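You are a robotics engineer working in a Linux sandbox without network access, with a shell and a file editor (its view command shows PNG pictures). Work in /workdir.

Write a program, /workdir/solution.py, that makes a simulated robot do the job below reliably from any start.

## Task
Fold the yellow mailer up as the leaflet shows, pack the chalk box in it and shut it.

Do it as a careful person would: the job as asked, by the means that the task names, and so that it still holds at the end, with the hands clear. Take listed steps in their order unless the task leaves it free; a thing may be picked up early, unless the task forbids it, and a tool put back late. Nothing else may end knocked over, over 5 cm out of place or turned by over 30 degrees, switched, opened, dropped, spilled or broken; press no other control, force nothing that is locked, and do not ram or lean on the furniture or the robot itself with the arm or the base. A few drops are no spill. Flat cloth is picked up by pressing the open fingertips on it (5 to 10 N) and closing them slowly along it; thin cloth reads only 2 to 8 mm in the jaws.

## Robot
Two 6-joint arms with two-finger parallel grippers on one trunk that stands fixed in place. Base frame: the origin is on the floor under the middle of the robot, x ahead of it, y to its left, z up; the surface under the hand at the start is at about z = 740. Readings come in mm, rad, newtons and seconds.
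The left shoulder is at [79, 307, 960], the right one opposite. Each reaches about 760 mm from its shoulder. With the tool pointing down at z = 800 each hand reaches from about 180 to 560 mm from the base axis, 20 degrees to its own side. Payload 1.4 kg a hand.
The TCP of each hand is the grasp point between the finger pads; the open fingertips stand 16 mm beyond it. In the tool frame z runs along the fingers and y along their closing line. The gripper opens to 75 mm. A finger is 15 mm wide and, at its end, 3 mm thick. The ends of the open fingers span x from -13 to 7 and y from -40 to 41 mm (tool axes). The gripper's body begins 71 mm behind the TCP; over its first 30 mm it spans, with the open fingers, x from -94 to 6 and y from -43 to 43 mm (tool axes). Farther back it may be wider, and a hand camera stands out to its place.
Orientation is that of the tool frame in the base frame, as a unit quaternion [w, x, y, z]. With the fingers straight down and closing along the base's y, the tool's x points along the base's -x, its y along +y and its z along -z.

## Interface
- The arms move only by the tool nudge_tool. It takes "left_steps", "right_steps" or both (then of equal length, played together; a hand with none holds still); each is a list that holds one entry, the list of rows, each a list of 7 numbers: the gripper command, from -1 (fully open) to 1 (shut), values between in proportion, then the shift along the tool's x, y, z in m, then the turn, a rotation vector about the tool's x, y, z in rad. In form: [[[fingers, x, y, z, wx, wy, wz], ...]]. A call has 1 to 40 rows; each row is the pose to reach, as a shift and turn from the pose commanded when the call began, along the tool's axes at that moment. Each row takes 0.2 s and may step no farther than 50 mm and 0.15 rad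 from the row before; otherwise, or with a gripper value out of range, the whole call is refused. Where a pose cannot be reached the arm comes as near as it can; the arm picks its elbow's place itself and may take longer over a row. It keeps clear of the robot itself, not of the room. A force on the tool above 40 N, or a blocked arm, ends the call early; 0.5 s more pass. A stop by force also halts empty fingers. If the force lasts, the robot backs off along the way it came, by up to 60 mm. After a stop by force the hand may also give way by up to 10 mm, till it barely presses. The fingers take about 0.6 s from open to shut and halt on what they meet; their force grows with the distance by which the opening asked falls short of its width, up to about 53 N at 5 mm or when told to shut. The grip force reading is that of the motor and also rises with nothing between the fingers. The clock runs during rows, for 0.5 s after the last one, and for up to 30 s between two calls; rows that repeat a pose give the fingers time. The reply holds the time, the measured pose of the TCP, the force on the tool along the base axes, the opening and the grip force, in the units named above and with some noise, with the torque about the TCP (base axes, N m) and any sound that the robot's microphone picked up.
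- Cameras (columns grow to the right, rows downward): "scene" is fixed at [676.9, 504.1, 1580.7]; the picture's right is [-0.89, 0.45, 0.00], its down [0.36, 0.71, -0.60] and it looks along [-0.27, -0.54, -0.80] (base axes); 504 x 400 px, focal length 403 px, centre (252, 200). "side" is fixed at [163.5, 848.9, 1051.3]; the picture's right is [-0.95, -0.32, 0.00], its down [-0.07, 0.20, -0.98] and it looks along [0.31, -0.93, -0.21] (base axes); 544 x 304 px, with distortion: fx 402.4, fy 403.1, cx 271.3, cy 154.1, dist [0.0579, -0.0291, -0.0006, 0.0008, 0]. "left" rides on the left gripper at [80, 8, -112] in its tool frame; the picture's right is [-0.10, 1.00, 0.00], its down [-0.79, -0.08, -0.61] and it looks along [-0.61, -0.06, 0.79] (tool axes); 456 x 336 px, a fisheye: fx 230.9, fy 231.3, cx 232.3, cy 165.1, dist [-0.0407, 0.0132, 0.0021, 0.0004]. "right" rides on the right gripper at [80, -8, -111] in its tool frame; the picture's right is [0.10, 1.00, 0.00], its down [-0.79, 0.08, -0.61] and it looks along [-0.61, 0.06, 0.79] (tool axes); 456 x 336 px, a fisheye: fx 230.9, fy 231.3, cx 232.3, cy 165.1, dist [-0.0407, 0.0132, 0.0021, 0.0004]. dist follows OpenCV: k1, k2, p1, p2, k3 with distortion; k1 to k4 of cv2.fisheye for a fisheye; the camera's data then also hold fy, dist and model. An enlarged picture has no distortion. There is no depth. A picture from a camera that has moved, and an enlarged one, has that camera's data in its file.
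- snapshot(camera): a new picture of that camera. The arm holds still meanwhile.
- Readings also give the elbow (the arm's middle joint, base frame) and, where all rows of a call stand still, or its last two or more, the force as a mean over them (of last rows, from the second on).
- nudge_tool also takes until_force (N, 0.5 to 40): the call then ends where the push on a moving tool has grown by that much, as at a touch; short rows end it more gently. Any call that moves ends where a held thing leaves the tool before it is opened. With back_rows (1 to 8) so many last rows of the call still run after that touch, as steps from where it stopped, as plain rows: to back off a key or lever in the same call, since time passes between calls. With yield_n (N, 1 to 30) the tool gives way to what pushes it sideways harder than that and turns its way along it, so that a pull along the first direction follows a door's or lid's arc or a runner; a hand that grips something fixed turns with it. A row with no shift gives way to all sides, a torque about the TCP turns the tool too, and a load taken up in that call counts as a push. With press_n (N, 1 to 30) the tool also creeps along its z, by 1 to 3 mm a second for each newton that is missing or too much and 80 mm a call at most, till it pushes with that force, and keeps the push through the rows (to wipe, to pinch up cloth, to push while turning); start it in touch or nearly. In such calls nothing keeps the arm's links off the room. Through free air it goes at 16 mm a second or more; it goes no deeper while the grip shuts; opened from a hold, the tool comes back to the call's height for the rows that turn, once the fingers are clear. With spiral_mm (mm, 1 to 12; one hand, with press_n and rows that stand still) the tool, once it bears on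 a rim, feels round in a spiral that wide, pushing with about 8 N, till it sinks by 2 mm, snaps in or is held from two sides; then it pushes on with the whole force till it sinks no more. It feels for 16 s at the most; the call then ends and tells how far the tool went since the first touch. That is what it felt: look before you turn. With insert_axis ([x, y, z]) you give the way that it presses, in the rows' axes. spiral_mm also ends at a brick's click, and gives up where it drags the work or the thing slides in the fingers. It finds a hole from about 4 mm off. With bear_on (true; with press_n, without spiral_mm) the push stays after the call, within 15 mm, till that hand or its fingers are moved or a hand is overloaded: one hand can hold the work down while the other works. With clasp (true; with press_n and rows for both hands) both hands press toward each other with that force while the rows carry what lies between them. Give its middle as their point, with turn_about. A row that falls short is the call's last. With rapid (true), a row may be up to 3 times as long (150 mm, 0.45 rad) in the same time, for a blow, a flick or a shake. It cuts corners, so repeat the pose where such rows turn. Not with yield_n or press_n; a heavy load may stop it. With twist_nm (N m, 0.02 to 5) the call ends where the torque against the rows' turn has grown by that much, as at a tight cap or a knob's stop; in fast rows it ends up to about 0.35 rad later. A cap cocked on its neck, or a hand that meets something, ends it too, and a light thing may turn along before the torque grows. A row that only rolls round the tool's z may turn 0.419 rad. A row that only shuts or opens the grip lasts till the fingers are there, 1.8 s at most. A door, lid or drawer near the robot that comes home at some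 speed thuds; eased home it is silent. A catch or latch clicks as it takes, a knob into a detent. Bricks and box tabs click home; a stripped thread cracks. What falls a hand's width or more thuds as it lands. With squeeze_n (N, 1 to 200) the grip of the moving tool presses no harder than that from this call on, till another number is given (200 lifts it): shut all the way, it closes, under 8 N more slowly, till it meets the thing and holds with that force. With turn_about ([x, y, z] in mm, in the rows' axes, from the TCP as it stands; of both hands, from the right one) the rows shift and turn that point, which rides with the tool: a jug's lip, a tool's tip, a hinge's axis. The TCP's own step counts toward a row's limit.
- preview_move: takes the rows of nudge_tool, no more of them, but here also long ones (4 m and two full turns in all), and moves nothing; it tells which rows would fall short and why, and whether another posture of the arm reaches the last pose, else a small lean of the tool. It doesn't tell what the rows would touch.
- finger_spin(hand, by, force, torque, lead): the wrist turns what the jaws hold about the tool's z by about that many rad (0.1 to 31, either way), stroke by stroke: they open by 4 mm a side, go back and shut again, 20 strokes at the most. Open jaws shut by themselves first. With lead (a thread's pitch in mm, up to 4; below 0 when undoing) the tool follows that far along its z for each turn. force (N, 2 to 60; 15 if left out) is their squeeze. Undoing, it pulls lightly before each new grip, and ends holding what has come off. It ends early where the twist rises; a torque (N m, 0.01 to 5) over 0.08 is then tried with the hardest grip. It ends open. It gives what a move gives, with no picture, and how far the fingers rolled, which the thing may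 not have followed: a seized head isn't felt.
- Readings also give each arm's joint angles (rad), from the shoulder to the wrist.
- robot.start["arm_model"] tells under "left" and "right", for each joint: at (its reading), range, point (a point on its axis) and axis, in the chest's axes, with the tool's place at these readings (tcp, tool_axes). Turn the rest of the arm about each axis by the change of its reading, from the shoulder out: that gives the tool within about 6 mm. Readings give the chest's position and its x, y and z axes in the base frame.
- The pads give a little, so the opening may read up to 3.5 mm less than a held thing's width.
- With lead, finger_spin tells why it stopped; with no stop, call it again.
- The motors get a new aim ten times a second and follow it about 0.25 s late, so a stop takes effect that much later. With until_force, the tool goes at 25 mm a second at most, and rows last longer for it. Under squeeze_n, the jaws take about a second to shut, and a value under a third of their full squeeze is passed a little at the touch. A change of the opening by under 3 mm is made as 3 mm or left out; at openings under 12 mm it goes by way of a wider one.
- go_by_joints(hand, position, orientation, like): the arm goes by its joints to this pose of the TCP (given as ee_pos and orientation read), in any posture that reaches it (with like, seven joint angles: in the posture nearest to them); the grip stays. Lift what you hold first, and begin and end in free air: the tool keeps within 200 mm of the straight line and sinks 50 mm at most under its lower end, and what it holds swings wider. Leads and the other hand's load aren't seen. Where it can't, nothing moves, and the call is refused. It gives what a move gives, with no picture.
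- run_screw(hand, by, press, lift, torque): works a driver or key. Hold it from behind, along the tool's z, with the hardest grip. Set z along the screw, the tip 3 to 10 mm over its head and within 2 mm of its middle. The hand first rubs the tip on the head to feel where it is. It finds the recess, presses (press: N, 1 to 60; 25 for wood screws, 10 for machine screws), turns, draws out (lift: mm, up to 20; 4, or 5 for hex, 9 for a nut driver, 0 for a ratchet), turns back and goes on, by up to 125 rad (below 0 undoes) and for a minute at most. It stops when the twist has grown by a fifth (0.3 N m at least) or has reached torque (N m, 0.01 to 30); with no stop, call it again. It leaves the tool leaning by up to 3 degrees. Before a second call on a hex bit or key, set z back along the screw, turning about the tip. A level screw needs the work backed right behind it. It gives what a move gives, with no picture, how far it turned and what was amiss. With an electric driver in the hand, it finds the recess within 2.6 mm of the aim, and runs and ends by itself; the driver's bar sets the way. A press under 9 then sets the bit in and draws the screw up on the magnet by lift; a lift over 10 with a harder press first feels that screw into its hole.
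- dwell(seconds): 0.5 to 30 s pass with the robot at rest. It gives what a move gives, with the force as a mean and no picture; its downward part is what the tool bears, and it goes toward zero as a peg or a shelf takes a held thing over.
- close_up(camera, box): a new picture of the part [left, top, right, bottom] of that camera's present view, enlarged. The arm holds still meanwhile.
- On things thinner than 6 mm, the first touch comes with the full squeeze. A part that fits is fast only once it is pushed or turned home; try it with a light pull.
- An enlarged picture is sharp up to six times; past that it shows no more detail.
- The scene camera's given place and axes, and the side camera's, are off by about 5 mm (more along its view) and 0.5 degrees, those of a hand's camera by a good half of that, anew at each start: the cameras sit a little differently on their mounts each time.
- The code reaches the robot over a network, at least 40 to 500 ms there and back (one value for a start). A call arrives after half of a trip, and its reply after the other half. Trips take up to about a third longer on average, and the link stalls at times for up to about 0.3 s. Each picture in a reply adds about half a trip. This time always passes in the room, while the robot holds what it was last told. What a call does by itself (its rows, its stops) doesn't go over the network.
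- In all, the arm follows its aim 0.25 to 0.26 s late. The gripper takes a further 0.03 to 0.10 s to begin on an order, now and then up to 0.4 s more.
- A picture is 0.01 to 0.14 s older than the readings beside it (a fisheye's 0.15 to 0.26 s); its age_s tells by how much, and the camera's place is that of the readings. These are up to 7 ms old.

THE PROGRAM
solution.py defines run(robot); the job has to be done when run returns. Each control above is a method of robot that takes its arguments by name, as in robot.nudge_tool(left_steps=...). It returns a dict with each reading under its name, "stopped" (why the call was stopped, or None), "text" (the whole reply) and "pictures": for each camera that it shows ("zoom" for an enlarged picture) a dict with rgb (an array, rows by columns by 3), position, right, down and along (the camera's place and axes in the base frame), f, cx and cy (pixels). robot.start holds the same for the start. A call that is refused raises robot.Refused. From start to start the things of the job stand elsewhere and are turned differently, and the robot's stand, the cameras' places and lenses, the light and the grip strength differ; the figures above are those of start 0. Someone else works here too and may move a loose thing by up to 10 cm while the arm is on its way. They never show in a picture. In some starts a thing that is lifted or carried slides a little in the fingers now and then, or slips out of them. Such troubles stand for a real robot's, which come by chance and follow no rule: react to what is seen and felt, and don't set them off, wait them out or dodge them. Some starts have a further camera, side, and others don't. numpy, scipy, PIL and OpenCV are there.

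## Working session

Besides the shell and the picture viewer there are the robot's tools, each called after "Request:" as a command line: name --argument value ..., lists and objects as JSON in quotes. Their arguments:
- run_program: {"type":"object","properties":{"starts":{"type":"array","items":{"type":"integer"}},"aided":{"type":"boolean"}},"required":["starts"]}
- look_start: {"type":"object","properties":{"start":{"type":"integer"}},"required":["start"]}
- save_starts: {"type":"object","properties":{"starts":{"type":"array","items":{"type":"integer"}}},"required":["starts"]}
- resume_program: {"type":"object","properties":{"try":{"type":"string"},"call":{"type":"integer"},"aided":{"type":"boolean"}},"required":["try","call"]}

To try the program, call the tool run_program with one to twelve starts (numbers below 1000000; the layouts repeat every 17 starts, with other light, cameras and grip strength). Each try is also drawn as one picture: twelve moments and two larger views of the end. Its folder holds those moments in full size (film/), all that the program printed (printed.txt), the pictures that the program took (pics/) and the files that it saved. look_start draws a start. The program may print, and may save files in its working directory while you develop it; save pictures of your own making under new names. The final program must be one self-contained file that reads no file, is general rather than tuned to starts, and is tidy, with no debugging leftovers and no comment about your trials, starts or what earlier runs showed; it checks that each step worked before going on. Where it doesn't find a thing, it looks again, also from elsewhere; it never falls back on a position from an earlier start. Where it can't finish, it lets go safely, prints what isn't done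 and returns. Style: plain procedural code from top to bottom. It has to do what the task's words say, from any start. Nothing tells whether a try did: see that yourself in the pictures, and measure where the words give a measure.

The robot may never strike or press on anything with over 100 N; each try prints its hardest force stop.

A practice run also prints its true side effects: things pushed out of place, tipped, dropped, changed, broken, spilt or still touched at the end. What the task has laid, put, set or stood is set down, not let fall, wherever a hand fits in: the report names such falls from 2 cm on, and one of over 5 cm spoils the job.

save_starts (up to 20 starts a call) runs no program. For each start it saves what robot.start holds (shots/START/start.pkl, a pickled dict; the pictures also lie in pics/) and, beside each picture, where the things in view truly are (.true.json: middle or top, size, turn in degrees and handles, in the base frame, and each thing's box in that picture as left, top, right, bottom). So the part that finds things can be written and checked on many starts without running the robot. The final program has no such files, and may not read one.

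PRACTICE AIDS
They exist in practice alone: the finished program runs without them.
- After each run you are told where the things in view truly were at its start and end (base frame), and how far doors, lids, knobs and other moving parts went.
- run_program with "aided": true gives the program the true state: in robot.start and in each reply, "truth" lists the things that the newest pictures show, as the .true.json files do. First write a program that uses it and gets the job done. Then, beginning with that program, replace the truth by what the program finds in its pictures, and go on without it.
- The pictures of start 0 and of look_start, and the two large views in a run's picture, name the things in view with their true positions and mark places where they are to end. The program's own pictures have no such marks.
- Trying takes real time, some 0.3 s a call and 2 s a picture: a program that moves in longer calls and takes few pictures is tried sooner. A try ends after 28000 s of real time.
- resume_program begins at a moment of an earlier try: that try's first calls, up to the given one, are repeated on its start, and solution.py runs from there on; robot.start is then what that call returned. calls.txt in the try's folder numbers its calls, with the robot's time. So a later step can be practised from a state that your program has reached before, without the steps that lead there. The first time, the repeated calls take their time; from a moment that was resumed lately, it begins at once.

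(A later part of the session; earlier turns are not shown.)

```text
truly, at the end (base frame, mm): yellow mailer middle [366.0, 14.0, 741.0], turned 4.0 degrees; chalk box middle [557.0, -175.0, 752.0], turned 91.0 degrees; yellow mailer inside top [365.0, 18.0, 742.0], turned 4.0 degrees; yellow mailer tuck flap middle [358.0, 125.0, 916.0], turned to 17.0 degrees (shut 90.0, open 0.0); yellow mailer left lid wing middle [253.0, 98.0, 844.0], turned to 0.4 degrees (shut 90.0, open 0.0); yellow mailer lid middle [359.0, 105.0, 842.0], turned to -0.2 degrees (shut 90.0, open 0.0); yellow mailer right lid wing middle [465.0, 114.0, 844.0], turned to 0.2 degrees (shut 90.0, open 0.0); yellow mailer back wall middle [361.0, 78.0, 766.0], turned to 70.5 degrees (shut 90.0, open 0.0); yellow mailer left back ear middle [244.0, 69.0, 764.0], turned to 0.2 degrees (shut 90.0, open 0.0); yellow mailer left front ear middle [253.0, -55.0, 765.0], turned to -9.8 degrees (shut 90.0, open 0.0); yellow mailer front wall middle [370.0, -43.0, 767.0], turned to 89.2 degrees (shut 90.0, open 0.0); yellow mailer right back ear middle [479.0, 86.0, 764.0], turned to 0.2 degrees (shut 90.0, open 0.0); tennis ball middle [540.0, 547.0, 773.0], turned 70.0 degrees; yellow mailer right front ear middle [487.0, -38.0, 765.0], turned to -9.9 degrees (shut 90.0, open 0.0); yellow mailer left outer wall middle [244.0, 5.0, 741.0], turned to 0.1 degrees (shut 90.0, open 0.0); yellow mailer left wall top middle [216.0, 3.0, 741.0], turned to -0.7 degrees (shut 90.0, open 0.0)
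truly, parts that move: yellow mailer left outer wall turns from 90 (shut) to 0 (open) degrees: 0 at the start, -0.2 to 0.5 on the way, 0.1 at the end; yellow mailer left wall top turns from 90 (shut) to 0 (open) degrees: 0 at the start, -1.4 to 13.6 on the way, -0.7 at the end; yellow mailer right front ear turns from 90 (shut) to 0 (open) degrees: -0 at the start, -28.4 to 0.1 on the way, -9.9 at the end; yellow mailer left inner wall turns from 90 (shut) to 0 (open) degrees: 0 at the start, 0 to 53 on the way, 22.4 at the end; yellow mailer left front ear turns from 90 (shut) to 0 (open) degrees: -0 at the start, -28.4 to 0.1 on the way, -9.8 at the end; yellow mailer left back ear turns from 90 (shut) to 0 (open) degrees: 0 at the start, 0 to 0.3 on the way, 0.2 at the end; yellow mailer right inner wall turns from 90 (shut) to 0 (open) degrees: 0 at the start, 0 to 48.2 on the way, 22.7 at the end; yellow mailer right wall top turns from 90 (shut) to 0 (open) degrees: 0 at the start, -0.8 to 13.3 on the way, 0.1 at the end
The job is not done: the back wall is not upright

start 6: the program ran to its end; ended at 1626 s after 719 calls; force stops 0; side effects: none; picture: runs/062_start6/film.png
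truly, at the start (base frame, mm): yellow mailer middle [389.0, 146.0, 741.0], turned -66.0 degrees; chalk box middle [444.0, -188.0, 752.0], turned 1.0 degrees; yellow mailer inside top [393.0, 147.0, 742.0], turned -66.0 degrees; yellow mailer front wall middle [315.0, 112.0, 741.0], turned to 0.0 degrees (shut 90.0, open 0.0); yellow mailer left front ear middle [268.0, 221.0, 741.0], turned to -0.0 degrees (shut 90.0, open 0.0); yellow mailer left outer wall middle [340.0, 257.0, 741.0], turned to 0.0 degrees (shut 90.0, open 0.0); yellow mailer left wall top middle [328.0, 283.0, 741.0], turned to 0.0 degrees (shut 90.0, open 0.0); yellow mailer left inner wall middle [317.0, 308.0, 741.0], turned to 0.0 degrees (shut 90.0, open 0.0); yellow mailer right front ear middle [364.0, 5.0, 741.0], turned to -0.0 degrees (shut 90.0, open 0.0); yellow mailer back wall middle [464.0, 179.0, 741.0], turned to -0.0 degrees (shut 90.0, open 0.0); yellow mailer left back ear middle [415.0, 286.0, 741.0], turned to 0.0 degrees (shut 90.0, open 0.0); yellow mailer right outer wall middle [439.0, 34.0, 741.0], turned to 0.0 degrees (shut 90.0, open 0.0); yellow mailer right wall top middle [451.0, 8.0, 741.0], turned to 0.0 degrees (shut 90.0, open 0.0); yellow mailer right back ear middle [511.0, 71.0, 741.0], turned to 0.0 degrees (shut 90.0, open 0.0); yellow mailer right inner wall middle [462.0, -17.0, 741.0], turned to 0.0 degrees (shut 90.0, open 0.0); yellow mailer lid middle [538.0, 212.0, 741.0], turned to -0.0 degrees (shut 90.0, open 0.0)
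truly, at the end (base frame, mm): yellow mailer middle [307.0, 5.0, 741.0], turned -85.0 degrees; chalk box middle [318.0, -10.0, 754.0], turned 98.0 degrees; yellow mailer inside top [311.0, 5.0, 742.0], turned -85.0 degrees; yellow mailer left lid wing middle [296.0, 88.0, 808.0], turned to 100.9 degrees (shut 90.0, open 0.0); yellow mailer right lid wing middle [311.0, -79.0, 808.0], turned to 100.8 degrees (shut 90.0, open 0.0); yellow mailer left wall top middle [299.0, 98.0, 793.0], turned to 88.9 degrees (shut 90.0, open 0.0); yellow mailer right wall top middle [315.0, -89.0, 793.0], turned to 89.8 degrees (shut 90.0, open 0.0); yellow mailer left outer wall middle [299.0, 101.0, 767.0], turned to 89.5 degrees (shut 90.0, open 0.0); yellow mailer right outer wall middle [315.0, -91.0, 767.0], turned to 89.5 degrees (shut 90.0, open 0.0); yellow mailer right front ear middle [284.0, -91.0, 765.0], turned to 89.5 degrees (shut 90.0, open 0.0); yellow mailer left back ear middle [330.0, 101.0, 765.0], turned to 89.5 degrees (shut 90.0, open 0.0); yellow mailer left inner wall middle [299.0, 95.0, 768.0], turned to 90.3 degrees (shut 90.0, open 0.0); yellow mailer right inner wall middle [315.0, -86.0, 768.0], turned to 89.4 degrees (shut 90.0, open 0.0); yellow mailer left front ear middle [268.0, 95.0, 765.0], turned to 89.5 degrees (shut 90.0, open 0.0); yellow mailer right back ear middle [346.0, -86.0, 765.0], turned to 89.5 degrees (shut 90.0, open 0.0); tennis ball middle [559.0, 420.0, 773.0], turned 122.0 degrees
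truly, parts that move: yellow mailer front wall turns from 90 (shut) to 0 (open) degrees: 0 at the start, 0 to 160.1 on the way, 90.8 at the end; yellow mailer left front ear turns from 90 (shut) to 0 (open) degrees: -0 at the start, -69.1 to 150 on the way, 89.5 at the end; yellow mailer left outer wall turns from 90 (shut) to 0 (open) degrees: 0 at the start, -0.2 to 90.5 on the way, 89.5 at the end; yellow mailer left wall top turns from 90 (shut) to 0 (open) degrees: 0 at the start, -1.7 to 100.7 on the way, 88.9 at the end; yellow mailer left inner wall turns from 90 (shut) to 0 (open) degrees: 0 at the start, -0.6 to 108.3 on the way, 90.3 at the end; yellow mailer right front ear turns from 90 (shut) to 0 (open) degrees: -0 at the start, -69.1 to 152.1 on the way, 89.5 at the end; yellow mailer back wall turns from 90 (shut) to 0 (open) degrees: -0 at the start, -0.2 to 150.6 on the way, 91.3 at the end; yellow mailer left back ear turns from 90 (shut) to 0 (open) degrees: 0 at the start, -25.2 to 148.8 on the way, 89.5 at the end
The job is not done: the lid has not stayed shut

start 7: the program ran to its end; ended at 1641 s after 738 calls; force stops 0; side effects: none; picture: runs/062_start7/film.png
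truly, at the start (base frame, mm): yellow mailer middle [344.0, 147.0, 741.0], turned -75.0 degrees; chalk box middle [578.0, -76.0, 752.0], turned -13.0 degrees; yellow mailer inside top [347.0, 148.0, 742.0], turned -75.0 degrees; yellow mailer left outer wall middle [312.0, 265.0, 741.0], turned to 0.0 degrees (shut 90.0, open 0.0); yellow mailer left wall top middle [305.0, 292.0, 741.0], turned to 0.0 degrees (shut 90.0, open 0.0); yellow mailer left front ear middle [236.0, 240.0, 741.0], turned to -0.0 degrees (shut 90.0, open 0.0); yellow mailer left inner wall middle [298.0, 319.0, 741.0], turned to 0.0 degrees (shut 90.0, open 0.0); yellow mailer left back ear middle [391.0, 281.0, 741.0], turned to 0.0 degrees (shut 90.0, open 0.0); yellow mailer front wall middle [265.0, 126.0, 741.0], turned to 0.0 degrees (shut 90.0, open 0.0); yellow mailer back wall middle [423.0, 168.0, 741.0], turned to -0.0 degrees (shut 90.0, open 0.0); yellow mailer left lid wing middle [476.0, 293.0, 741.0], turned to 0.0 degrees (shut 90.0, open 0.0); yellow mailer lid middle [501.0, 189.0, 741.0], turned to -0.0 degrees (shut 90.0, open 0.0); yellow mailer right outer wall middle [375.0, 29.0, 741.0], turned to 0.0 degrees (shut 90.0, open 0.0); yellow mailer right front ear middle [296.0, 12.0, 741.0], turned to -0.0 degrees (shut 90.0, open 0.0); yellow mailer right back ear middle [452.0, 54.0, 741.0], turned to 0.0 degrees (shut 90.0, open 0.0); yellow mailer right wall top middle [382.0, 2.0, 741.0], turned to 0.0 degrees (shut 90.0, open 0.0)
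truly, at the end (base frame, mm): yellow mailer middle [300.0, 16.0, 741.0], turned -92.0 degrees; chalk box middle [311.0, -1.0, 754.0], turned 89.0 degrees; yellow mailer inside top [304.0, 15.0, 742.0], turned -92.0 degrees; yellow mailer left lid wing middle [299.0, 102.0, 808.0], turned to 94.2 degrees (shut 90.0, open 0.0); yellow mailer left wall top middle [303.0, 109.0, 793.0], turned to 89.2 degrees (shut 90.0, open 0.0); yellow mailer left outer wall middle [303.0, 112.0, 767.0], turned to 89.5 degrees (shut 90.0, open 0.0); yellow mailer left front ear middle [272.0, 110.0, 765.0], turned to 89.5 degrees (shut 90.0, open 0.0); yellow mailer right lid wing middle [293.0, -70.0, 808.0], turned to 93.9 degrees (shut 90.0, open 0.0); yellow mailer left inner wall middle [303.0, 106.0, 768.0], turned to 90.0 degrees (shut 90.0, open 0.0); yellow mailer right wall top middle [296.0, -78.0, 793.0], turned to 89.9 degrees (shut 90.0, open 0.0); yellow mailer left back ear middle [334.0, 108.0, 765.0], turned to 89.5 degrees (shut 90.0, open 0.0); yellow mailer right outer wall middle [296.0, -80.0, 767.0], turned to 89.5 degrees (shut 90.0, open 0.0); yellow mailer right inner wall middle [296.0, -75.0, 767.0], turned to 89.3 degrees (shut 90.0, open 0.0); yellow mailer right front ear middle [265.0, -77.0, 765.0], turned to 89.5 degrees (shut 90.0, open 0.0); yellow mailer right back ear middle [327.0, -79.0, 765.0], turned to 89.5 degrees (shut 90.0, open 0.0); yellow mailer tuck flap middle [241.0, 18.0, 859.0], turned to 17.0 degrees (shut 90.0, open 0.0)
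truly, parts that move: yellow mailer left outer wall turns from 90 (shut) to 0 (open) degrees: 0 at the start, -0.2 to 90.5 on the way, 89.5 at the end; yellow mailer left wall top turns from 90 (shut) to 0 (open) degrees: 0 at the start, -0.6 to 100.7 on the way, 89.2 at the end; yellow mailer left front ear turns from 90 (shut) to 0 (open) degrees: -0 at the start, -58.4 to 149.7 on the way, 89.5 at the end; yellow mailer left inner wall turns from 90 (shut) to 0 (open) degrees: 0 at the start, 0 to 105.3 on the way, 90 at the end; yellow mailer left back ear turns from 90 (shut) to 0 (open) degrees: 0 at the start, -19.2 to 146.6 on the way, 89.5 at the end; yellow mailer front wall turns from 90 (shut) to 0 (open) degrees: 0 at the start, -0.2 to 156.3 on the way, 90.8 at the end; yellow mailer back wall turns from 90 (shut) to 0 (open) degrees: -0 at the start, -0.2 to 148.6 on the way, 91.4 at the end; yellow mailer left lid wing turns from 90 (shut) to 0 (open) degrees: 0 at the start, 0 to 172.1 on the way, 94.2 at the end
The job is not done: the lid has not stayed shut

start 8: the program ran to its end; ended at 1116 s after 493 calls; force stops 0; side effects: none; picture: runs/062_start8/film.png
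truly, at the start (base frame, mm): yellow mailer middle [304.0, 116.0, 741.0], turned -84.0 degrees; chalk box middle [415.0, -145.0, 752.0], turned -44.0 degrees; yellow mailer inside top [308.0, 117.0, 742.0], turned -84.0 degrees; yellow mailer left back ear middle [371.0, 242.0, 741.0], turned to 0.0 degrees (shut 90.0, open 0.0); yellow mailer right inner wall middle [322.0, -61.0, 741.0], turned to 0.0 degrees (shut 90.0, open 0.0); yellow mailer left outer wall middle [291.0, 238.0, 741.0], turned to 0.0 degrees (shut 90.0, open 0.0); yellow mailer left wall top middle [288.0, 266.0, 741.0], turned to 0.0 degrees (shut 90.0, open 0.0); yellow mailer left inner wall middle [285.0, 293.0, 741.0], turned to 0.0 degrees (shut 90.0, open 0.0); yellow mailer right wall top middle [319.0, -33.0, 741.0], turned to 0.0 degrees (shut 90.0, open 0.0); yellow mailer right outer wall middle [316.0, -5.0, 741.0], turned to 0.0 degrees (shut 90.0, open 0.0); yellow mailer left lid wing middle [456.0, 240.0, 741.0], turned to 0.0 degrees (shut 90.0, open 0.0); yellow mailer right front ear middle [236.0, -9.0, 741.0], turned to -0.0 degrees (shut 90.0, open 0.0); yellow mailer left front ear middle [211.0, 225.0, 741.0], turned to -0.0 degrees (shut 90.0, open 0.0); yellow mailer back wall middle [385.0, 125.0, 741.0], turned to -0.0 degrees (shut 90.0, open 0.0); yellow mailer right back ear middle [396.0, 8.0, 741.0], turned to 0.0 degrees (shut 90.0, open 0.0); yellow mailer lid middle [466.0, 133.0, 741.0], turned to -0.0 degrees (shut 90.0, open 0.0)
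truly, at the end (base frame, mm): yellow mailer middle [369.0, 4.0, 741.0], turned 8.0 degrees; chalk box middle [561.0, -177.0, 752.0], turned 92.0 degrees; yellow mailer inside top [368.0, 8.0, 742.0], turned 8.0 degrees; yellow mailer tuck flap middle [354.0, 114.0, 916.0], turned to 17.1 degrees (shut 90.0, open 0.0); yellow mailer lid middle [356.0, 95.0, 842.0], turned to 0.7 degrees (shut 90.0, open 0.0); yellow mailer left lid wing middle [250.0, 82.0, 844.0], turned to 0.3 degrees (shut 90.0, open 0.0); tennis ball middle [485.0, 461.0, 773.0], turned 86.0 degrees; yellow mailer right lid wing middle [462.0, 110.0, 844.0], turned to 0.1 degrees (shut 90.0, open 0.0); yellow mailer left front ear middle [261.0, -72.0, 765.0], turned to -12.1 degrees (shut 90.0, open 0.0); yellow mailer back wall middle [360.0, 69.0, 766.0], turned to 69.9 degrees (shut 90.0, open 0.0); yellow mailer front wall middle [376.0, -51.0, 767.0], turned to 89.9 degrees (shut 90.0, open 0.0); yellow mailer left back ear middle [243.0, 52.0, 764.0], turned to 0.3 degrees (shut 90.0, open 0.0); yellow mailer right back ear middle [477.0, 84.0, 764.0], turned to 0.2 degrees (shut 90.0, open 0.0); yellow mailer left outer wall middle [248.0, -12.0, 741.0], turned to 0.0 degrees (shut 90.0, open 0.0); yellow mailer left inner wall middle [194.0, -20.0, 750.0], turned to 21.7 degrees (shut 90.0, open 0.0); yellow mailer left wall top middle [220.0, -16.0, 741.0], turned to -0.4 degrees (shut 90.0, open 0.0)
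truly, parts that move: yellow mailer left back ear turns from 90 (shut) to 0 (open) degrees: 0 at the start, 0 to 0.5 on the way, 0.3 at the end; yellow mailer right inner wall turns from 90 (shut) to 0 (open) degrees: 0 at the start, -0.8 to 47.8 on the way, 22.1 at the end; yellow mailer left outer wall turns from 90 (shut) to 0 (open) degrees: 0 at the start, -0.2 to 0.4 on the way, 0 at the end; yellow mailer left wall top turns from 90 (shut) to 0 (open) degrees: 0 at the start, -0.6 to 11.8 on the way, -0.4 at the end; yellow mailer left inner wall turns from 90 (shut) to 0 (open) degrees: 0 at the start, 0 to 47.8 on the way, 21.7 at the end; yellow mailer right wall top turns from 90 (shut) to 0 (open) degrees: 0 at the start, -0.6 to 11.9 on the way, 0.1 at the end; yellow mailer right outer wall turns from 90 (shut) to 0 (open) degrees: 0 at the start, -0.2 to 0.6 on the way, 0.2 at the end; yellow mailer left lid wing turns from 90 (shut) to 0 (open) degrees: 0 at the start, 0 to 0.4 on the way, 0.3 at the end
The job is not done: the back wall is not upright

start 9: the program ran to its end; ended at 1265 s after 498 calls; force stops 0; side effects: none; picture: runs/062_start9/film.png
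truly, at the start (base frame, mm): yellow mailer middle [311.0, 85.0, 741.0], turned -86.0 degrees; chalk box middle [305.0, -177.0, 752.0], turned -25.0 degrees; yellow mailer inside top [315.0, 85.0, 742.0], turned -86.0 degrees; yellow mailer right inner wall middle [325.0, -93.0, 741.0], turned to 0.0 degrees (shut 90.0, open 0.0); yellow mailer left back ear middle [382.0, 209.0, 741.0], turned to 0.0 degrees (shut 90.0, open 0.0); yellow mailer right wall top middle [323.0, -65.0, 741.0], turned to 0.0 degrees (shut 90.0, open 0.0); yellow mailer left outer wall middle [302.0, 206.0, 741.0], turned to 0.0 degrees (shut 90.0, open 0.0); yellow mailer back wall middle [393.0, 91.0, 741.0], turned to -0.0 degrees (shut 90.0, open 0.0); yellow mailer left wall top middle [299.0, 235.0, 741.0], turned to 0.0 degrees (shut 90.0, open 0.0); yellow mailer right outer wall middle [321.0, -37.0, 741.0], turned to 0.0 degrees (shut 90.0, open 0.0); yellow mailer right front ear middle [240.0, -39.0, 741.0], turned to -0.0 degrees (shut 90.0, open 0.0); yellow mailer left inner wall middle [297.0, 262.0, 741.0], turned to 0.0 degrees (shut 90.0, open 0.0); yellow mailer left lid wing middle [467.0, 204.0, 741.0], turned to 0.0 degrees (shut 90.0, open 0.0); yellow mailer right back ear middle [400.0, -26.0, 741.0], turned to 0.0 degrees (shut 90.0, open 0.0); yellow mailer lid middle [474.0, 97.0, 741.0], turned to -0.0 degrees (shut 90.0, open 0.0); yellow mailer left front ear middle [222.0, 196.0, 741.0], turned to -0.0 degrees (shut 90.0, open 0.0)
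truly, at the end (base frame, mm): yellow mailer middle [351.0, -3.0, 741.0], turned 5.0 degrees; chalk box middle [544.0, -175.0, 752.0], turned 92.0 degrees; yellow mailer inside top [351.0, 0.0, 742.0], turned 5.0 degrees; yellow mailer tuck flap middle [341.0, 109.0, 916.0], turned to 17.1 degrees (shut 90.0, open 0.0); yellow mailer lid middle [343.0, 89.0, 841.0], turned to 0.7 degrees (shut 90.0, open 0.0); yellow mailer left lid wing middle [237.0, 80.0, 843.0], turned to 0.3 degrees (shut 90.0, open 0.0); tennis ball middle [475.0, 411.0, 773.0], turned 74.0 degrees; yellow mailer right lid wing middle [449.0, 100.0, 843.0], turned to 0.2 degrees (shut 90.0, open 0.0); yellow mailer left front ear middle [241.0, -77.0, 765.0], turned to -16.4 degrees (shut 90.0, open 0.0); yellow mailer back wall middle [345.0, 62.0, 765.0], turned to 69.2 degrees (shut 90.0, open 0.0); yellow mailer front wall middle [356.0, -59.0, 767.0], turned to 90.4 degrees (shut 90.0, open 0.0); yellow mailer left back ear middle [228.0, 50.0, 764.0], turned to 0.2 degrees (shut 90.0, open 0.0); yellow mailer right back ear middle [463.0, 72.0, 764.0], turned to 0.2 degrees (shut 90.0, open 0.0); yellow mailer right front ear middle [473.0, -55.0, 765.0], turned to -16.5 degrees (shut 90.0, open 0.0); yellow mailer left outer wall middle [230.0, -15.0, 741.0], turned to 0.1 degrees (shut 90.0, open 0.0); yellow mailer left wall top middle [202.0, -17.0, 741.0], turned to -1.5 degrees (shut 90.0, open 0.0)
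truly, parts that move: yellow mailer right inner wall turns from 90 (shut) to 0 (open) degrees: 0 at the start, -0.5 to 45.1 on the way, 21.2 at the end; yellow mailer left back ear turns from 90 (shut) to 0 (open) degrees: 0 at the start, 0 to 0.4 on the way, 0.2 at the end; yellow mailer right wall top turns from 90 (shut) to 0 (open) degrees: 0 at the start, -0.4 to 12.6 on the way, 0.1 at the end; yellow mailer left outer wall turns from 90 (shut) to 0 (open) degrees: 0 at the start, -5.4 to 0.4 on the way, 0.1 at the end; yellow mailer back wall turns from 90 (shut) to 0 (open) degrees: -0 at the start, -0.2 to 123.9 on the way, 69.2 at the end; yellow mailer left wall top turns from 90 (shut) to 0 (open) degrees: 0 at the start, -6.7 to 13.1 on the way, -1.5 at the end; yellow mailer right outer wall turns from 90 (shut) to 0 (open) degrees: 0 at the start, -0.2 to 1 on the way, 0.1 at the end; yellow mailer right front ear turns from 90 (shut) to 0 (open) degrees: -0 at the start, -45.2 to 0.1 on the way, -16.5 at the end
The job is not done: the back wall is not upright

start 11: the program ran to its end; ended at 1797 s after 721 calls; force stops 0; side effects: none; picture: runs/062_start11/film.png
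truly, at the start (base frame, mm): yellow mailer middle [333.0, 106.0, 741.0], turned -121.0 degrees; chalk box middle [355.0, -111.0, 752.0], turned 172.0 degrees; yellow mailer inside top [336.0, 104.0, 742.0], turned -121.0 degrees; yellow mailer left outer wall middle [395.0, 211.0, 741.0], turned to -0.0 degrees (shut 90.0, open 0.0); yellow mailer left wall top middle [410.0, 235.0, 741.0], turned to 0.0 degrees (shut 90.0, open 0.0); yellow mailer left front ear middle [324.0, 248.0, 741.0], turned to -0.0 degrees (shut 90.0, open 0.0); yellow mailer left inner wall middle [424.0, 259.0, 741.0], turned to 0.0 degrees (shut 90.0, open 0.0); yellow mailer left back ear middle [462.0, 166.0, 741.0], turned to 0.0 degrees (shut 90.0, open 0.0); yellow mailer front wall middle [262.0, 148.0, 741.0], turned to 0.0 degrees (shut 90.0, open 0.0); yellow mailer back wall middle [403.0, 64.0, 741.0], turned to -0.0 degrees (shut 90.0, open 0.0); yellow mailer left lid wing middle [529.0, 113.0, 741.0], turned to 0.0 degrees (shut 90.0, open 0.0); yellow mailer lid middle [472.0, 22.0, 741.0], turned to -0.0 degrees (shut 90.0, open 0.0); yellow mailer right outer wall middle [270.0, 1.0, 741.0], turned to 0.0 degrees (shut 90.0, open 0.0); yellow mailer right front ear middle [203.0, 46.0, 741.0], turned to -0.0 degrees (shut 90.0, open 0.0); yellow mailer right back ear middle [341.0, -37.0, 741.0], turned to 0.0 degrees (shut 90.0, open 0.0); yellow mailer right wall top middle [256.0, -23.0, 741.0], turned to 0.0 degrees (shut 90.0, open 0.0)
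truly, at the end (base frame, mm): yellow mailer middle [350.0, 9.0, 741.0], turned -84.0 degrees; chalk box middle [366.0, -5.0, 754.0], turned -83.0 degrees; yellow mailer inside top [354.0, 10.0, 742.0], turned -84.0 degrees; yellow mailer left lid wing middle [338.0, 94.0, 808.0], turned to 96.3 degrees (shut 90.0, open 0.0); yellow mailer left wall top middle [340.0, 103.0, 793.0], turned to 88.5 degrees (shut 90.0, open 0.0); yellow mailer left outer wall middle [340.0, 105.0, 767.0], turned to 89.5 degrees (shut 90.0, open 0.0); yellow mailer right lid wing middle [355.0, -76.0, 808.0], turned to 96.2 degrees (shut 90.0, open 0.0); yellow mailer left front ear middle [309.0, 99.0, 765.0], turned to 89.5 degrees (shut 90.0, open 0.0); yellow mailer left inner wall middle [341.0, 100.0, 768.0], turned to 90.7 degrees (shut 90.0, open 0.0); yellow mailer right wall top middle [359.0, -84.0, 793.0], turned to 93.3 degrees (shut 90.0, open 0.0); yellow mailer left back ear middle [371.0, 106.0, 765.0], turned to 89.5 degrees (shut 90.0, open 0.0); yellow mailer right outer wall middle [360.0, -86.0, 767.0], turned to 89.5 degrees (shut 90.0, open 0.0); tennis ball middle [541.0, 442.0, 773.0], turned 96.0 degrees; yellow mailer tuck flap middle [291.0, 3.0, 859.0], turned to 18.2 degrees (shut 90.0, open 0.0); yellow mailer lid middle [359.0, 10.0, 823.0], turned to 55.4 degrees (shut 90.0, open 0.0); yellow mailer front wall middle [295.0, 4.0, 767.0], turned to 90.8 degrees (shut 90.0, open 0.0)
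truly, parts that move: yellow mailer left outer wall turns from 90 (shut) to 0 (open) degrees: -0 at the start, -0.2 to 90.6 on the way, 89.5 at the end; yellow mailer left wall top turns from 90 (shut) to 0 (open) degrees: 0 at the start, -0.1 to 103.3 on the way, 88.5 at the end; yellow mailer left front ear turns from 90 (shut) to 0 (open) degrees: -0 at the start, -39.8 to 147 on the way, 89.5 at the end; yellow mailer left inner wall turns from 90 (shut) to 0 (open) degrees: 0 at the start, 0 to 108.5 on the way, 90.7 at the end; yellow mailer left back ear turns from 90 (shut) to 0 (open) degrees: 0 at the start, -20.9 to 146.1 on the way, 89.5 at the end; yellow mailer front wall turns from 90 (shut) to 0 (open) degrees: 0 at the start, 0 to 152 on the way, 90.8 at the end; yellow mailer back wall turns from 90 (shut) to 0 (open) degrees: -0 at the start, -0.2 to 149 on the way, 91.3 at the end; yellow mailer left lid wing turns from 90 (shut) to 0 (open) degrees: 0 at the start, 0 to 172 on the way, 96.3 at the end
The job is not done: the lid has not stayed shut

start 12: the program ran to its end; ended at 1128 s after 521 calls; force stops 0; side effects: none; picture: runs/062_start12/film.png
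truly, at the start (base frame, mm): yellow mailer middle [325.0, 185.0, 741.0], turned -55.0 degrees; chalk box middle [387.0, -152.0, 752.0], turned 139.0 degrees; yellow mailer inside top [328.0, 187.0, 742.0], turned -55.0 degrees; yellow mailer left outer wall middle [255.0, 285.0, 741.0], turned to 0.0 degrees (shut 90.0, open 0.0); yellow mailer left wall top middle [238.0, 308.0, 741.0], turned to 0.0 degrees (shut 90.0, open 0.0); yellow mailer left back ear middle [323.0, 327.0, 741.0], turned to 0.0 degrees (shut 90.0, open 0.0); yellow mailer left inner wall middle [222.0, 330.0, 741.0], turned to 0.0 degrees (shut 90.0, open 0.0); yellow mailer left front ear middle [191.0, 235.0, 741.0], turned to -0.0 degrees (shut 90.0, open 0.0); yellow mailer back wall middle [392.0, 232.0, 741.0], turned to -0.0 degrees (shut 90.0, open 0.0); yellow mailer front wall middle [258.0, 138.0, 741.0], turned to 0.0 degrees (shut 90.0, open 0.0); yellow mailer left lid wing middle [398.0, 367.0, 741.0], turned to 0.0 degrees (shut 90.0, open 0.0); yellow mailer lid middle [458.0, 278.0, 741.0], turned to -0.0 degrees (shut 90.0, open 0.0); yellow mailer right outer wall middle [395.0, 85.0, 741.0], turned to 0.0 degrees (shut 90.0, open 0.0); yellow mailer right back ear middle [458.0, 135.0, 741.0], turned to 0.0 degrees (shut 90.0, open 0.0); yellow mailer right front ear middle [327.0, 42.0, 741.0], turned to -0.0 degrees (shut 90.0, open 0.0); yellow mailer tuck flap middle [522.0, 323.0, 741.0], turned to -0.0 degrees (shut 90.0, open 0.0)
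truly, at the end (base frame, mm): yellow mailer middle [354.0, 19.0, 741.0], turned 2.0 degrees; chalk box middle [547.0, -183.0, 752.0], turned -88.0 degrees; yellow mailer inside top [354.0, 23.0, 742.0], turned 2.0 degrees; yellow mailer tuck flap middle [350.0, 128.0, 917.0], turned to 17.2 degrees (shut 90.0, open 0.0); yellow mailer lid middle [351.0, 110.0, 842.0], turned to 0.7 degrees (shut 90.0, open 0.0); yellow mailer left lid wing middle [244.0, 106.0, 844.0], turned to 0.2 degrees (shut 90.0, open 0.0); yellow mailer right lid wing middle [457.0, 115.0, 844.0], turned to 0.1 degrees (shut 90.0, open 0.0); tennis ball middle [461.0, 486.0, 773.0], turned 123.0 degrees; yellow mailer back wall middle [352.0, 84.0, 766.0], turned to 70.5 degrees (shut 90.0, open 0.0); yellow mailer left back ear middle [234.0, 78.0, 764.0], turned to 0.2 degrees (shut 90.0, open 0.0); yellow mailer left front ear middle [240.0, -48.0, 765.0], turned to -15.3 degrees (shut 90.0, open 0.0); yellow mailer right back ear middle [469.0, 88.0, 764.0], turned to 0.3 degrees (shut 90.0, open 0.0); yellow mailer front wall middle [356.0, -37.0, 767.0], turned to 90.4 degrees (shut 90.0, open 0.0); yellow mailer left outer wall middle [232.0, 14.0, 741.0], turned to 0.1 degrees (shut 90.0, open 0.0); yellow mailer left wall top middle [204.0, 13.0, 741.0], turned to -1.5 degrees (shut 90.0, open 0.0); yellow mailer right front ear middle [474.0, -39.0, 765.0], turned to -15.4 degrees (shut 90.0, open 0.0)
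truly, parts that move: yellow mailer left outer wall turns from 90 (shut) to 0 (open) degrees: 0 at the start, -4.3 to 0.2 on the way, 0.1 at the end; yellow mailer left wall top turns from 90 (shut) to 0 (open) degrees: 0 at the start, -5.4 to 11.8 on the way, -1.5 at the end; yellow mailer left back ear turns from 90 (shut) to 0 (open) degrees: 0 at the start, 0 to 0.3 on the way, 0.2 at the end; yellow mailer left inner wall turns from 90 (shut) to 0 (open) degrees: 0 at the start, -0.2 to 48.6 on the way, 18.5 at the end; yellow mailer left front ear turns from 90 (shut) to 0 (open) degrees: -0 at the start, -44.6 to 0.2 on the way, -15.3 at the end; yellow mailer back wall turns from 90 (shut) to 0 (open) degrees: -0 at the start, -0.1 to 126.1 on the way, 70.5 at the end; yellow mailer front wall turns from 90 (shut) to 0 (open) degrees: 0 at the start, 0 to 153.4 on the way, 90.4 at the end; yellow mailer left lid wing turns from 90 (shut) to 0 (open) degrees: 0 at the start, 0 to 0.3 on the way, 0.2 at the end
The job is not done: the back wall is not upright

start 14: the program ran to its end; ended at 1429 s after 541 calls; force stops 0; side effects: none; picture: runs/062_start14/film.png
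truly, at the start (base frame, mm): yellow mailer middle [439.0, 271.0, 741.0], turned -111.0 degrees; chalk box middle [644.0, -101.0, 752.0], turned 151.0 degrees; yellow mailer inside top [443.0, 270.0, 742.0], turned -111.0 degrees; yellow mailer front wall middle [363.0, 300.0, 741.0], turned to 0.0 degrees (shut 90.0, open 0.0); yellow mailer left front ear middle [405.0, 410.0, 741.0], turned to -0.0 degrees (shut 90.0, open 0.0); yellow mailer left outer wall middle [482.0, 385.0, 741.0], turned to 0.0 degrees (shut 90.0, open 0.0); yellow mailer left wall top middle [492.0, 412.0, 741.0], turned to 0.0 degrees (shut 90.0, open 0.0); yellow mailer right front ear middle [323.0, 189.0, 741.0], turned to -0.0 degrees (shut 90.0, open 0.0); yellow mailer left inner wall middle [502.0, 438.0, 741.0], turned to 0.0 degrees (shut 90.0, open 0.0); yellow mailer back wall middle [516.0, 242.0, 741.0], turned to -0.0 degrees (shut 90.0, open 0.0); yellow mailer right outer wall middle [396.0, 157.0, 741.0], turned to 0.0 degrees (shut 90.0, open 0.0); yellow mailer left back ear middle [556.0, 353.0, 741.0], turned to 0.0 degrees (shut 90.0, open 0.0); yellow mailer right wall top middle [386.0, 130.0, 741.0], turned to 0.0 degrees (shut 90.0, open 0.0); yellow mailer right inner wall middle [377.0, 104.0, 741.0], turned to 0.0 degrees (shut 90.0, open 0.0); yellow mailer right back ear middle [473.0, 133.0, 741.0], turned to 0.0 degrees (shut 90.0, open 0.0); yellow mailer lid middle [592.0, 214.0, 741.0], turned to -0.0 degrees (shut 90.0, open 0.0)
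truly, at the end (base frame, mm): yellow mailer middle [376.0, 0.0, 741.0], turned 10.0 degrees; chalk box middle [569.0, -178.0, 752.0], turned -90.0 degrees; yellow mailer inside top [375.0, 4.0, 742.0], turned 10.0 degrees; yellow mailer tuck flap middle [357.0, 111.0, 916.0], turned to 16.7 degrees (shut 90.0, open 0.0); yellow mailer lid middle [360.0, 91.0, 841.0], turned to 0.5 degrees (shut 90.0, open 0.0); yellow mailer left lid wing middle [255.0, 74.0, 844.0], turned to 0.2 degrees (shut 90.0, open 0.0); yellow mailer right lid wing middle [466.0, 110.0, 843.0], turned to 0.2 degrees (shut 90.0, open 0.0); yellow mailer left front ear middle [270.0, -79.0, 765.0], turned to -10.2 degrees (shut 90.0, open 0.0); yellow mailer back wall middle [365.0, 64.0, 765.0], turned to 69.7 degrees (shut 90.0, open 0.0); yellow mailer front wall middle [385.0, -55.0, 767.0], turned to 89.5 degrees (shut 90.0, open 0.0); yellow mailer left back ear middle [249.0, 44.0, 764.0], turned to 0.2 degrees (shut 90.0, open 0.0); yellow mailer right back ear middle [481.0, 83.0, 764.0], turned to 0.2 degrees (shut 90.0, open 0.0); yellow mailer left inner wall middle [202.0, -29.0, 751.0], turned to 21.5 degrees (shut 90.0, open 0.0); yellow mailer left outer wall middle [256.0, -20.0, 741.0], turned to 0.1 degrees (shut 90.0, open 0.0); yellow mailer left wall top middle [228.0, -25.0, 741.0], turned to -0.0 degrees (shut 90.0, open 0.0); yellow mailer right front ear middle [502.0, -40.0, 765.0], turned to -10.2 degrees (shut 90.0, open 0.0)
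truly, parts that move: yellow mailer front wall turns from 90 (shut) to 0 (open) degrees: 0 at the start, 0 to 149.9 on the way, 89.5 at the end; yellow mailer left front ear turns from 90 (shut) to 0 (open) degrees: -0 at the start, -30.1 to 0.2 on the way, -10.2 at the end; yellow mailer left outer wall turns from 90 (shut) to 0 (open) degrees: 0 at the start, -0.2 to 1 on the way, 0.1 at the end; yellow mailer left wall top turns from 90 (shut) to 0 (open) degrees: 0 at the start, -1.2 to 11.5 on the way, -0 at the end; yellow mailer right front ear turns from 90 (shut) to 0 (open) degrees: -0 at the start, -30.1 to 0.2 on the way, -10.2 at the end; yellow mailer left inner wall turns from 90 (shut) to 0 (open) degrees: 0 at the start, -0.8 to 48.2 on the way, 21.5 at the end; yellow mailer back wall turns from 90 (shut) to 0 (open) degrees: -0 at the start, -0.1 to 124.6 on the way, 69.7 at the end; yellow mailer right outer wall turns from 90 (shut) to 0 (open) degrees: 0 at the start, -0.2 to 0.4 on the way, 0.4 at the end
The job is not done: the back wall is not upright

start 20: the program ran to its end; ended at 2023 s after 860 calls; force stops 1, the hardest at 40 N; side effects: none; picture: runs/062_start20/film.png
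truly, at the start (base frame, mm): yellow mailer middle [247.0, 77.0, 741.0], turned -91.0 degrees; chalk box middle [404.0, -200.0, 752.0], turned 35.0 degrees; yellow mailer inside top [251.0, 76.0, 742.0], turned -91.0 degrees; yellow mailer right back ear middle [325.0, -43.0, 741.0], turned to 0.0 degrees (shut 90.0, open 0.0); yellow mailer back wall middle [330.0, 74.0, 741.0], turned to -0.0 degrees (shut 90.0, open 0.0); yellow mailer right inner wall middle [243.0, -102.0, 741.0], turned to 0.0 degrees (shut 90.0, open 0.0); yellow mailer right lid wing middle [410.0, -34.0, 741.0], turned to 0.0 degrees (shut 90.0, open 0.0); yellow mailer left back ear middle [331.0, 192.0, 741.0], turned to 0.0 degrees (shut 90.0, open 0.0); yellow mailer right wall top middle [244.0, -74.0, 741.0], turned to 0.0 degrees (shut 90.0, open 0.0); yellow mailer left outer wall middle [251.0, 199.0, 741.0], turned to 0.0 degrees (shut 90.0, open 0.0); yellow mailer lid middle [410.0, 72.0, 741.0], turned to -0.0 degrees (shut 90.0, open 0.0); yellow mailer right outer wall middle [244.0, -45.0, 741.0], turned to 0.0 degrees (shut 90.0, open 0.0); yellow mailer left lid wing middle [415.0, 179.0, 741.0], turned to 0.0 degrees (shut 90.0, open 0.0); yellow mailer left wall top middle [251.0, 227.0, 741.0], turned to 0.0 degrees (shut 90.0, open 0.0); yellow mailer left inner wall middle [252.0, 255.0, 741.0], turned to 0.0 degrees (shut 90.0, open 0.0); yellow mailer front wall middle [166.0, 79.0, 741.0], turned to 0.0 degrees (shut 90.0, open 0.0)
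truly, at the end (base frame, mm): yellow mailer middle [349.0, 16.0, 741.0], turned -83.0 degrees; chalk box middle [365.0, -1.0, 754.0], turned 100.0 degrees; yellow mailer inside top [353.0, 16.0, 742.0], turned -83.0 degrees; tennis ball middle [486.0, 395.0, 773.0], turned 95.0 degrees; yellow mailer left lid wing middle [336.0, 100.0, 808.0], turned to 96.8 degrees (shut 90.0, open 0.0); yellow mailer left wall top middle [338.0, 109.0, 793.0], turned to 89.9 degrees (shut 90.0, open 0.0); yellow mailer left outer wall middle [338.0, 111.0, 767.0], turned to 89.5 degrees (shut 90.0, open 0.0); yellow mailer left inner wall middle [338.0, 106.0, 767.0], turned to 89.3 degrees (shut 90.0, open 0.0); yellow mailer left back ear middle [369.0, 112.0, 765.0], turned to 89.5 degrees (shut 90.0, open 0.0); yellow mailer right lid wing middle [356.0, -70.0, 808.0], turned to 95.8 degrees (shut 90.0, open 0.0); yellow mailer right wall top middle [361.0, -77.0, 793.0], turned to 88.5 degrees (shut 90.0, open 0.0); yellow mailer right outer wall middle [361.0, -80.0, 767.0], turned to 89.5 degrees (shut 90.0, open 0.0); yellow mailer tuck flap middle [291.0, 9.0, 859.0], turned to 18.5 degrees (shut 90.0, open 0.0); yellow mailer right inner wall middle [360.0, -74.0, 768.0], turned to 90.7 degrees (shut 90.0, open 0.0); yellow mailer right back ear middle [392.0, -73.0, 765.0], turned to 89.5 degrees (shut 90.0, open 0.0); yellow mailer lid middle [358.0, 17.0, 823.0], turned to 55.4 degrees (shut 90.0, open 0.0)
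truly, parts that move: yellow mailer right back ear turns from 90 (shut) to 0 (open) degrees: 0 at the start, -37.7 to 150.6 on the way, 89.5 at the end; yellow mailer back wall turns from 90 (shut) to 0 (open) degrees: -0 at the start, -0.1 to 154.3 on the way, 91.3 at the end; yellow mailer right inner wall turns from 90 (shut) to 0 (open) degrees: 0 at the start, -0.4 to 109.3 on the way, 90.7 at the end; yellow mailer right lid wing turns from 90 (shut) to 0 (open) degrees: 0 at the start, 0 to 172 on the way, 95.8 at the end; yellow mailer left back ear turns from 90 (shut) to 0 (open) degrees: 0 at the start, -37.7 to 150.7 on the way, 89.5 at the end; yellow mailer right wall top turns from 90 (shut) to 0 (open) degrees: 0 at the start, -0.3 to 101 on the way, 88.5 at the end; yellow mailer left outer wall turns from 90 (shut) to 0 (open) degrees: 0 at the start, -0.2 to 90.6 on the way, 89.5 at the end; yellow mailer lid turns from 90 (shut) to 0 (open) degrees: -0 at the start, -9.7 to 88 on the way, 55.4 at the end
The job is not done: the lid has not stayed shut

start 22: the program ran to its end; ended at 1130 s after 529 calls; force stops 0; side effects: none; picture: runs/062_start22/film.png
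truly, at the start (base frame, mm): yellow mailer middle [456.0, 195.0, 741.0], turned -60.0 degrees; chalk box middle [515.0, -186.0, 752.0], turned 64.0 degrees; yellow mailer inside top [459.0, 197.0, 742.0], turned -60.0 degrees; bed knob middle [384.0, 615.0, 753.0], turned 90.0 degrees; yellow mailer left inner wall middle [367.0, 349.0, 741.0], turned to 0.0 degrees (shut 90.0, open 0.0); yellow mailer left wall top middle [381.0, 325.0, 741.0], turned to 0.0 degrees (shut 90.0, open 0.0); bed knob middle [424.0, 665.0, 753.0], turned 90.0 degrees; yellow mailer left outer wall middle [395.0, 300.0, 741.0], turned to -0.0 degrees (shut 90.0, open 0.0); yellow mailer left front ear middle [327.0, 257.0, 741.0], turned to -0.0 degrees (shut 90.0, open 0.0); yellow mailer left back ear middle [466.0, 337.0, 741.0], turned to 0.0 degrees (shut 90.0, open 0.0); shelf divider middle [414.0, 740.0, 767.0], turned -85.0 degrees; yellow mailer left lid wing middle [545.0, 370.0, 741.0], turned to 0.0 degrees (shut 90.0, open 0.0)
truly, at the end (base frame, mm): yellow mailer middle [371.0, -4.0, 741.0], turned 9.0 degrees; chalk box middle [565.0, -183.0, 752.0], turned 89.0 degrees; yellow mailer inside top [370.0, 0.0, 742.0], turned 9.0 degrees; yellow mailer tuck flap middle [352.0, 108.0, 915.0], turned to 17.1 degrees (shut 90.0, open 0.0); yellow mailer lid middle [356.0, 88.0, 841.0], turned to 0.5 degrees (shut 90.0, open 0.0); yellow mailer left lid wing middle [250.0, 71.0, 843.0], turned to 0.2 degrees (shut 90.0, open 0.0); yellow mailer right lid wing middle [461.0, 106.0, 843.0], turned to 0.3 degrees (shut 90.0, open 0.0); yellow mailer left front ear middle [265.0, -84.0, 765.0], turned to -12.2 degrees (shut 90.0, open 0.0); yellow mailer back wall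 middle [360.0, 60.0, 765.0], turned to 69.2 degrees (shut 90.0, open 0.0); yellow mailer front wall middle [380.0, -60.0, 767.0], turned to 88.5 degrees (shut 90.0, open 0.0); yellow mailer left back ear middle [244.0, 40.0, 764.0], turned to 0.2 degrees (shut 90.0, open 0.0); yellow mailer right back ear middle [477.0, 79.0, 764.0], turned to 0.2 degrees (shut 90.0, open 0.0); bed knob middle [384.0, 615.0, 753.0], turned 90.0 degrees; yellow mailer left inner wall middle [197.0, -33.0, 750.0], turned to 21.5 degrees (shut 90.0, open 0.0); yellow mailer left outer wall middle [251.0, -24.0, 741.0], turned to -0.2 degrees (shut 90.0, open 0.0); yellow mailer left wall top middle [223.0, -29.0, 741.0], turned to 0.1 degrees (shut 90.0, open 0.0)
truly, parts that move: yellow mailer left inner wall turns from 90 (shut) to 0 (open) degrees: 0 at the start, -0.6 to 47.8 on the way, 21.5 at the end; yellow mailer left wall top turns from 90 (shut) to 0 (open) degrees: 0 at the start, -0.6 to 12.6 on the way, 0.1 at the end; yellow mailer left outer wall turns from 90 (shut) to 0 (open) degrees: -0 at the start, -0.4 to 0.4 on the way, -0.2 at the end; yellow mailer left front ear turns from 90 (shut) to 0 (open) degrees: -0 at the start, -27.7 to 0.1 on the way, -12.2 at the end; yellow mailer left back ear turns from 90 (shut) to 0 (open) degrees: 0 at the start, -0.1 to 0.4 on the way, 0.2 at the end; yellow mailer left lid wing turns from 90 (shut) to 0 (open) degrees: 0 at the start, 0 to 0.4 on the way, 0.2 at the end; yellow mailer right front ear turns from 90 (shut) to 0 (open) degrees: -0 at the start, -27.7 to 0.2 on the way, -9.1 at the end; yellow mailer back wall turns from 90 (shut) to 0 (open) degrees: -0 at the start, -0.2 to 125.5 on the way, 69.2 at the end
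The job is not done: the back wall is not upright
```

```bash
cd /workdir; for s in 4 7 2 11; do echo "--- $s"; sed -n '/== fold_back_wall/,/== fold_ears left/p' runs/062_start$s/log.txt | cut -c1-150 | head -16; done
```

```text
--- 4
== fold_back_wall call 218 t 496 real 1364
516 hold | R[-3 -16 -1] F[4 -2 23] | front=87
519 look13 q0.89 M[362 40] 87 err[-0.2 0.7] 0.2 li:44/22
536 lifted | L[38 26 179] F[1 -1 0] | R[-4 -14 -2] F[1 -1 23] | back=85 flap=23 lid=10
572 back 132 | L[33 26 28] F[4 -1 3] | R[-4 -15 -1] F[2 -1 24] | back=126 flap=20 lid=-10
590 hold | R[-64 23 -1] F[-3 -1 20] | back=71 flap=17 lid=1
590 fenced | L[80 26 33] F[0 0 0] | R[-64 23 -1] F[-3 -1 20]
   mailer now [361.8  33.2] 87
616 back held | L[35 23 1] F[11 0 4] | R[-74 23 -2] F[-8 -1 19] | back=97 front=94
631 look14 q0.87 M[361 18] 88 err[1.1 1.4] 0.1 lt:2/-1 li:45/22 | back=71 front=89
631 SETBACK the back wall is not upright | L[101 66 248] F[0 0 -1] | R[-66 61 248] F[0 -1 0]
650 look15 q0.90 M[361 18] 88 err[0.4 1.2] -0.1 li:45/22 rbe:-3/0 rw:-4/0
665 hold | R[-65 21 -2] F[0 -2 16]
667 look16 q0.86 M[361 19] 88 err[1.4 1.1] 0.1 li:45/22 rbe:-3/0 rw:-3/0
676 fenced | L[81 20 33] F[1 0 1] | R[-65 24 -2] F[0 0 16]
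702 back held | L[40 24 -1] F[11 1 7] | R[-68 23 -2] F[-4 -1 16] | back=94 front=92 rfe=-11
--- 7
== fold_back_wall call 276 t 612 real 1576
633 hold | R[-5 -18 2] F[-2 1 24] | front=88
636 look16 q0.84 M[370 33] 83 err[-0.4 0.9] 0.1 li:56/27 ri:19/22 flap:24/21
652 lifted | L[37 24 176] F[1 -1 0] | R[-4 -18 2] F[-2 1 24] | back=86 flap=24 lid=10
688 back 132 | L[36 28 28] F[4 1 2] | R[-4 -19 3] F[-1 1 25] | back=123 flap=20 lid=-11
705 hold | R[-65 22 1] F[-2 2 17] | back=69 lid=-0
705 fenced | L[80 26 33] F[-1 1 0] | R[-65 22 1] F[-2 2 17]
   mailer now [353.4  25.4] 84
731 back held | L[12 20 19] F[1 1 7] | R[-65 21 2] F[-1 1 17] | back=149 front=90 lbe=-19 lid=-3 rbe=-19
746 look17 q0.89 M[372 22] 83 err[0.1 2.1] -0.1 li:56/27 ri:19/22 flap:23/19 | back=88 lbe=-8 lid=-0 rbe=-8
== fold_ears left call 340 t 746 real 1867
--- 2
== fold_back_wall call 268 t 588 real 1511
610 hold | R[-3 -16 0] F[1 0 25] | front=87
612 look17 q0.93 M[368 53] 86 err[-0.5 -0.2] 0.3 front:90/87
628 lifted | L[38 23 177] F[1 -2 0] | R[-3 -16 0] F[1 0 25] | back=85 flap=24 lid=10
665 back 132 | L[35 28 28] F[5 0 4] | R[-4 -16 0] F[1 0 24] | back=124 flap=21 lid=-13
684 hold | R[-64 20 1] F[0 0 17] | back=69 lid=0
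684 fenced | L[80 24 33] F[0 0 2] | R[-64 20 1] F[0 0 17]
710 back held | L[35 22 -1] F[8 -1 2] | R[-67 21 1] F[-4 0 18] | back=89 front=93 lfe=-12 rfe=-11
   mailer now [371.6  34.2] 86
   mailer now [369.9  38.1] 91
725 look18 q0.93 M[367 34] 90 err[1.7 1.5] 0.1 ro:4/0 | back=70 front=90
725 SETBACK the back wall is not upright | L[102 67 250] F[0 -1 0] | R[-66 64 249] F[0 -1 0]
744 look19 q0.95 M[367 34] 90 err[1.6 1.3] 0.1 ro:4/0
759 hold | R[-4 -17 0] F[1 0 24]
762 look20 q0.92 M[368 33] 90 err[0.5 0.1] -0.2 
801 back 132 | L[35 26 27] F[4 1 3] | R[-3 -16 0] F[0 0 25] | back=125 lid=-8
--- 11
== fold_back_wall call 266 t 664 real 1602
688 hold | R[-3 -18 1] F[0 1 25] | front=88
691 look14 q0.94 M[366 27] 88 err[-0.8 0.3] 0.0 lfe:-16/-19 front:92/88 ri:18/22
708 lifted | L[40 24 180] F[2 -1 -1] | R[-2 -17 1] F[0 1 24] | back=84 flap=25 lid=10
748 back 132 | L[35 27 28] F[5 2 2] | R[-2 -18 1] F[-1 -1 25] | back=125 flap=21 lid=-8
769 hold | R[-63 20 2] F[-1 2 17] | back=70 flap=16 lid=0
769 fenced | L[80 26 34] F[-1 0 0] | R[-63 20 2] F[-1 2 17]
   mailer now [365.2  19. ] 90
798 back held | L[14 20 18] F[2 2 8] | R[-63 20 2] F[-2 1 18] | back=149 lbe=-20 lt=0 lid=-3 rbe=-20
815 look15 q0.93 M[371 19] 88 err[0.3 0.9] 0.0 ri:17/22 flap:20/17 | back=89 lbe=-9 lid=0 rbe=-9
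== fold_ears left call 332 t 815 real 1948
```

```bash
cd /workdir; grep -n "snapshot\|dwell" runs/062_start4/calls.txt | sed -n '28,50p' | cut -c1-120; ls runs/062_start4/pics | grep -v json | sed -n '1,200p' | tr '\n' ' ' | cut -c1-2500; ls runs/062_start4/film
```

```text
58:58 149.9 s snapshot
60:60 156.0 s snapshot
61:61 156.7 s snapshot
63:63 162.2 s snapshot
64:64 162.9 s snapshot
66:66 170.9 s snapshot
67:67 171.6 s snapshot
80:80 230.6 s dwell
88:88 241.4 s snapshot
89:89 241.6 s snapshot
102:102 272.6 s dwell
110:110 284.1 s snapshot
111:111 284.4 s snapshot
119:119 305.9 s snapshot
120:120 306.1 s snapshot
128:128 324.7 s snapshot
129:129 325.0 s snapshot
137:137 343.3 s snapshot
138:138 343.5 s snapshot
151:151 374.8 s dwell
156:156 383.8 s snapshot
157:157 384.0 s snapshot
170:170 415.2 s dwell
000_left.png 000_right.png 000_scene.png 000_side.png 001_left.png 002_right.png 005_left.png 006_right.png 008_left.png 009_right.png 013_left.png 014_right.png 016_left.png 019_left.png 020_right.png 023_right.png 026_left.png 027_right.png 030_left.png 031_right.png 034_zoom.png 036_right.png 039_right.png 057_left.png 058_right.png 059_zoom.png 062_left.png 063_right.png 065_left.png 066_right.png 069_left.png 070_right.png 073_left.png 074_right.png 076_left.png 077_right.png 080_left.png 081_right.png 084_left.png 085_right.png 109_left.png 110_right.png 111_zoom.png 134_left.png 135_right.png 136_zoom.png 144_left.png 145_right.png 146_zoom.png 154_left.png 155_right.png 156_zoom.png 164_left.png 165_right.png 166_zoom.png 185_left.png 186_right.png 187_zoom.png 206_left.png 207_right.png 208_zoom.png 217_right.png 218_zoom.png 238_scene.png 249_left.png 250_right.png 251_zoom.png 260_left.png 261_zoom.png 269_scene.png 283_scene.png 296_scene.png 307_scene.png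 318_left.png 319_right.png 320_zoom.png 324_left.png 325_right.png 326_zoom.png 334_left.png 335_zoom.png 340_scene.png 351_scene.png 362_left.png 363_right.png 364_zoom.png 367_left.png 368_right.png 369_zoom.png 380_left.png 381_right.png 382_zoom.png 390_left.png 391_zoom.png 405_scene.png 418_scene.png 429_scene.png 441_left.png 442_right.png 443_zoom.png 446_left.png 447_right.png 448_zoom.png 456_left.png 457_zoom.png 462_scene.png 473_scene.png 485_left.png 486_right.png 487_zoom.png 490_left.png 491_right.png 492_zoom.png 
00_0s.png
01_47s.png
02_98s.png
03_149s.png
04_248s.png
05_312s.png
06_437s.png
07_536s.png
08_650s.png
09_827s.png
10_899s.png
11_975s.png
```

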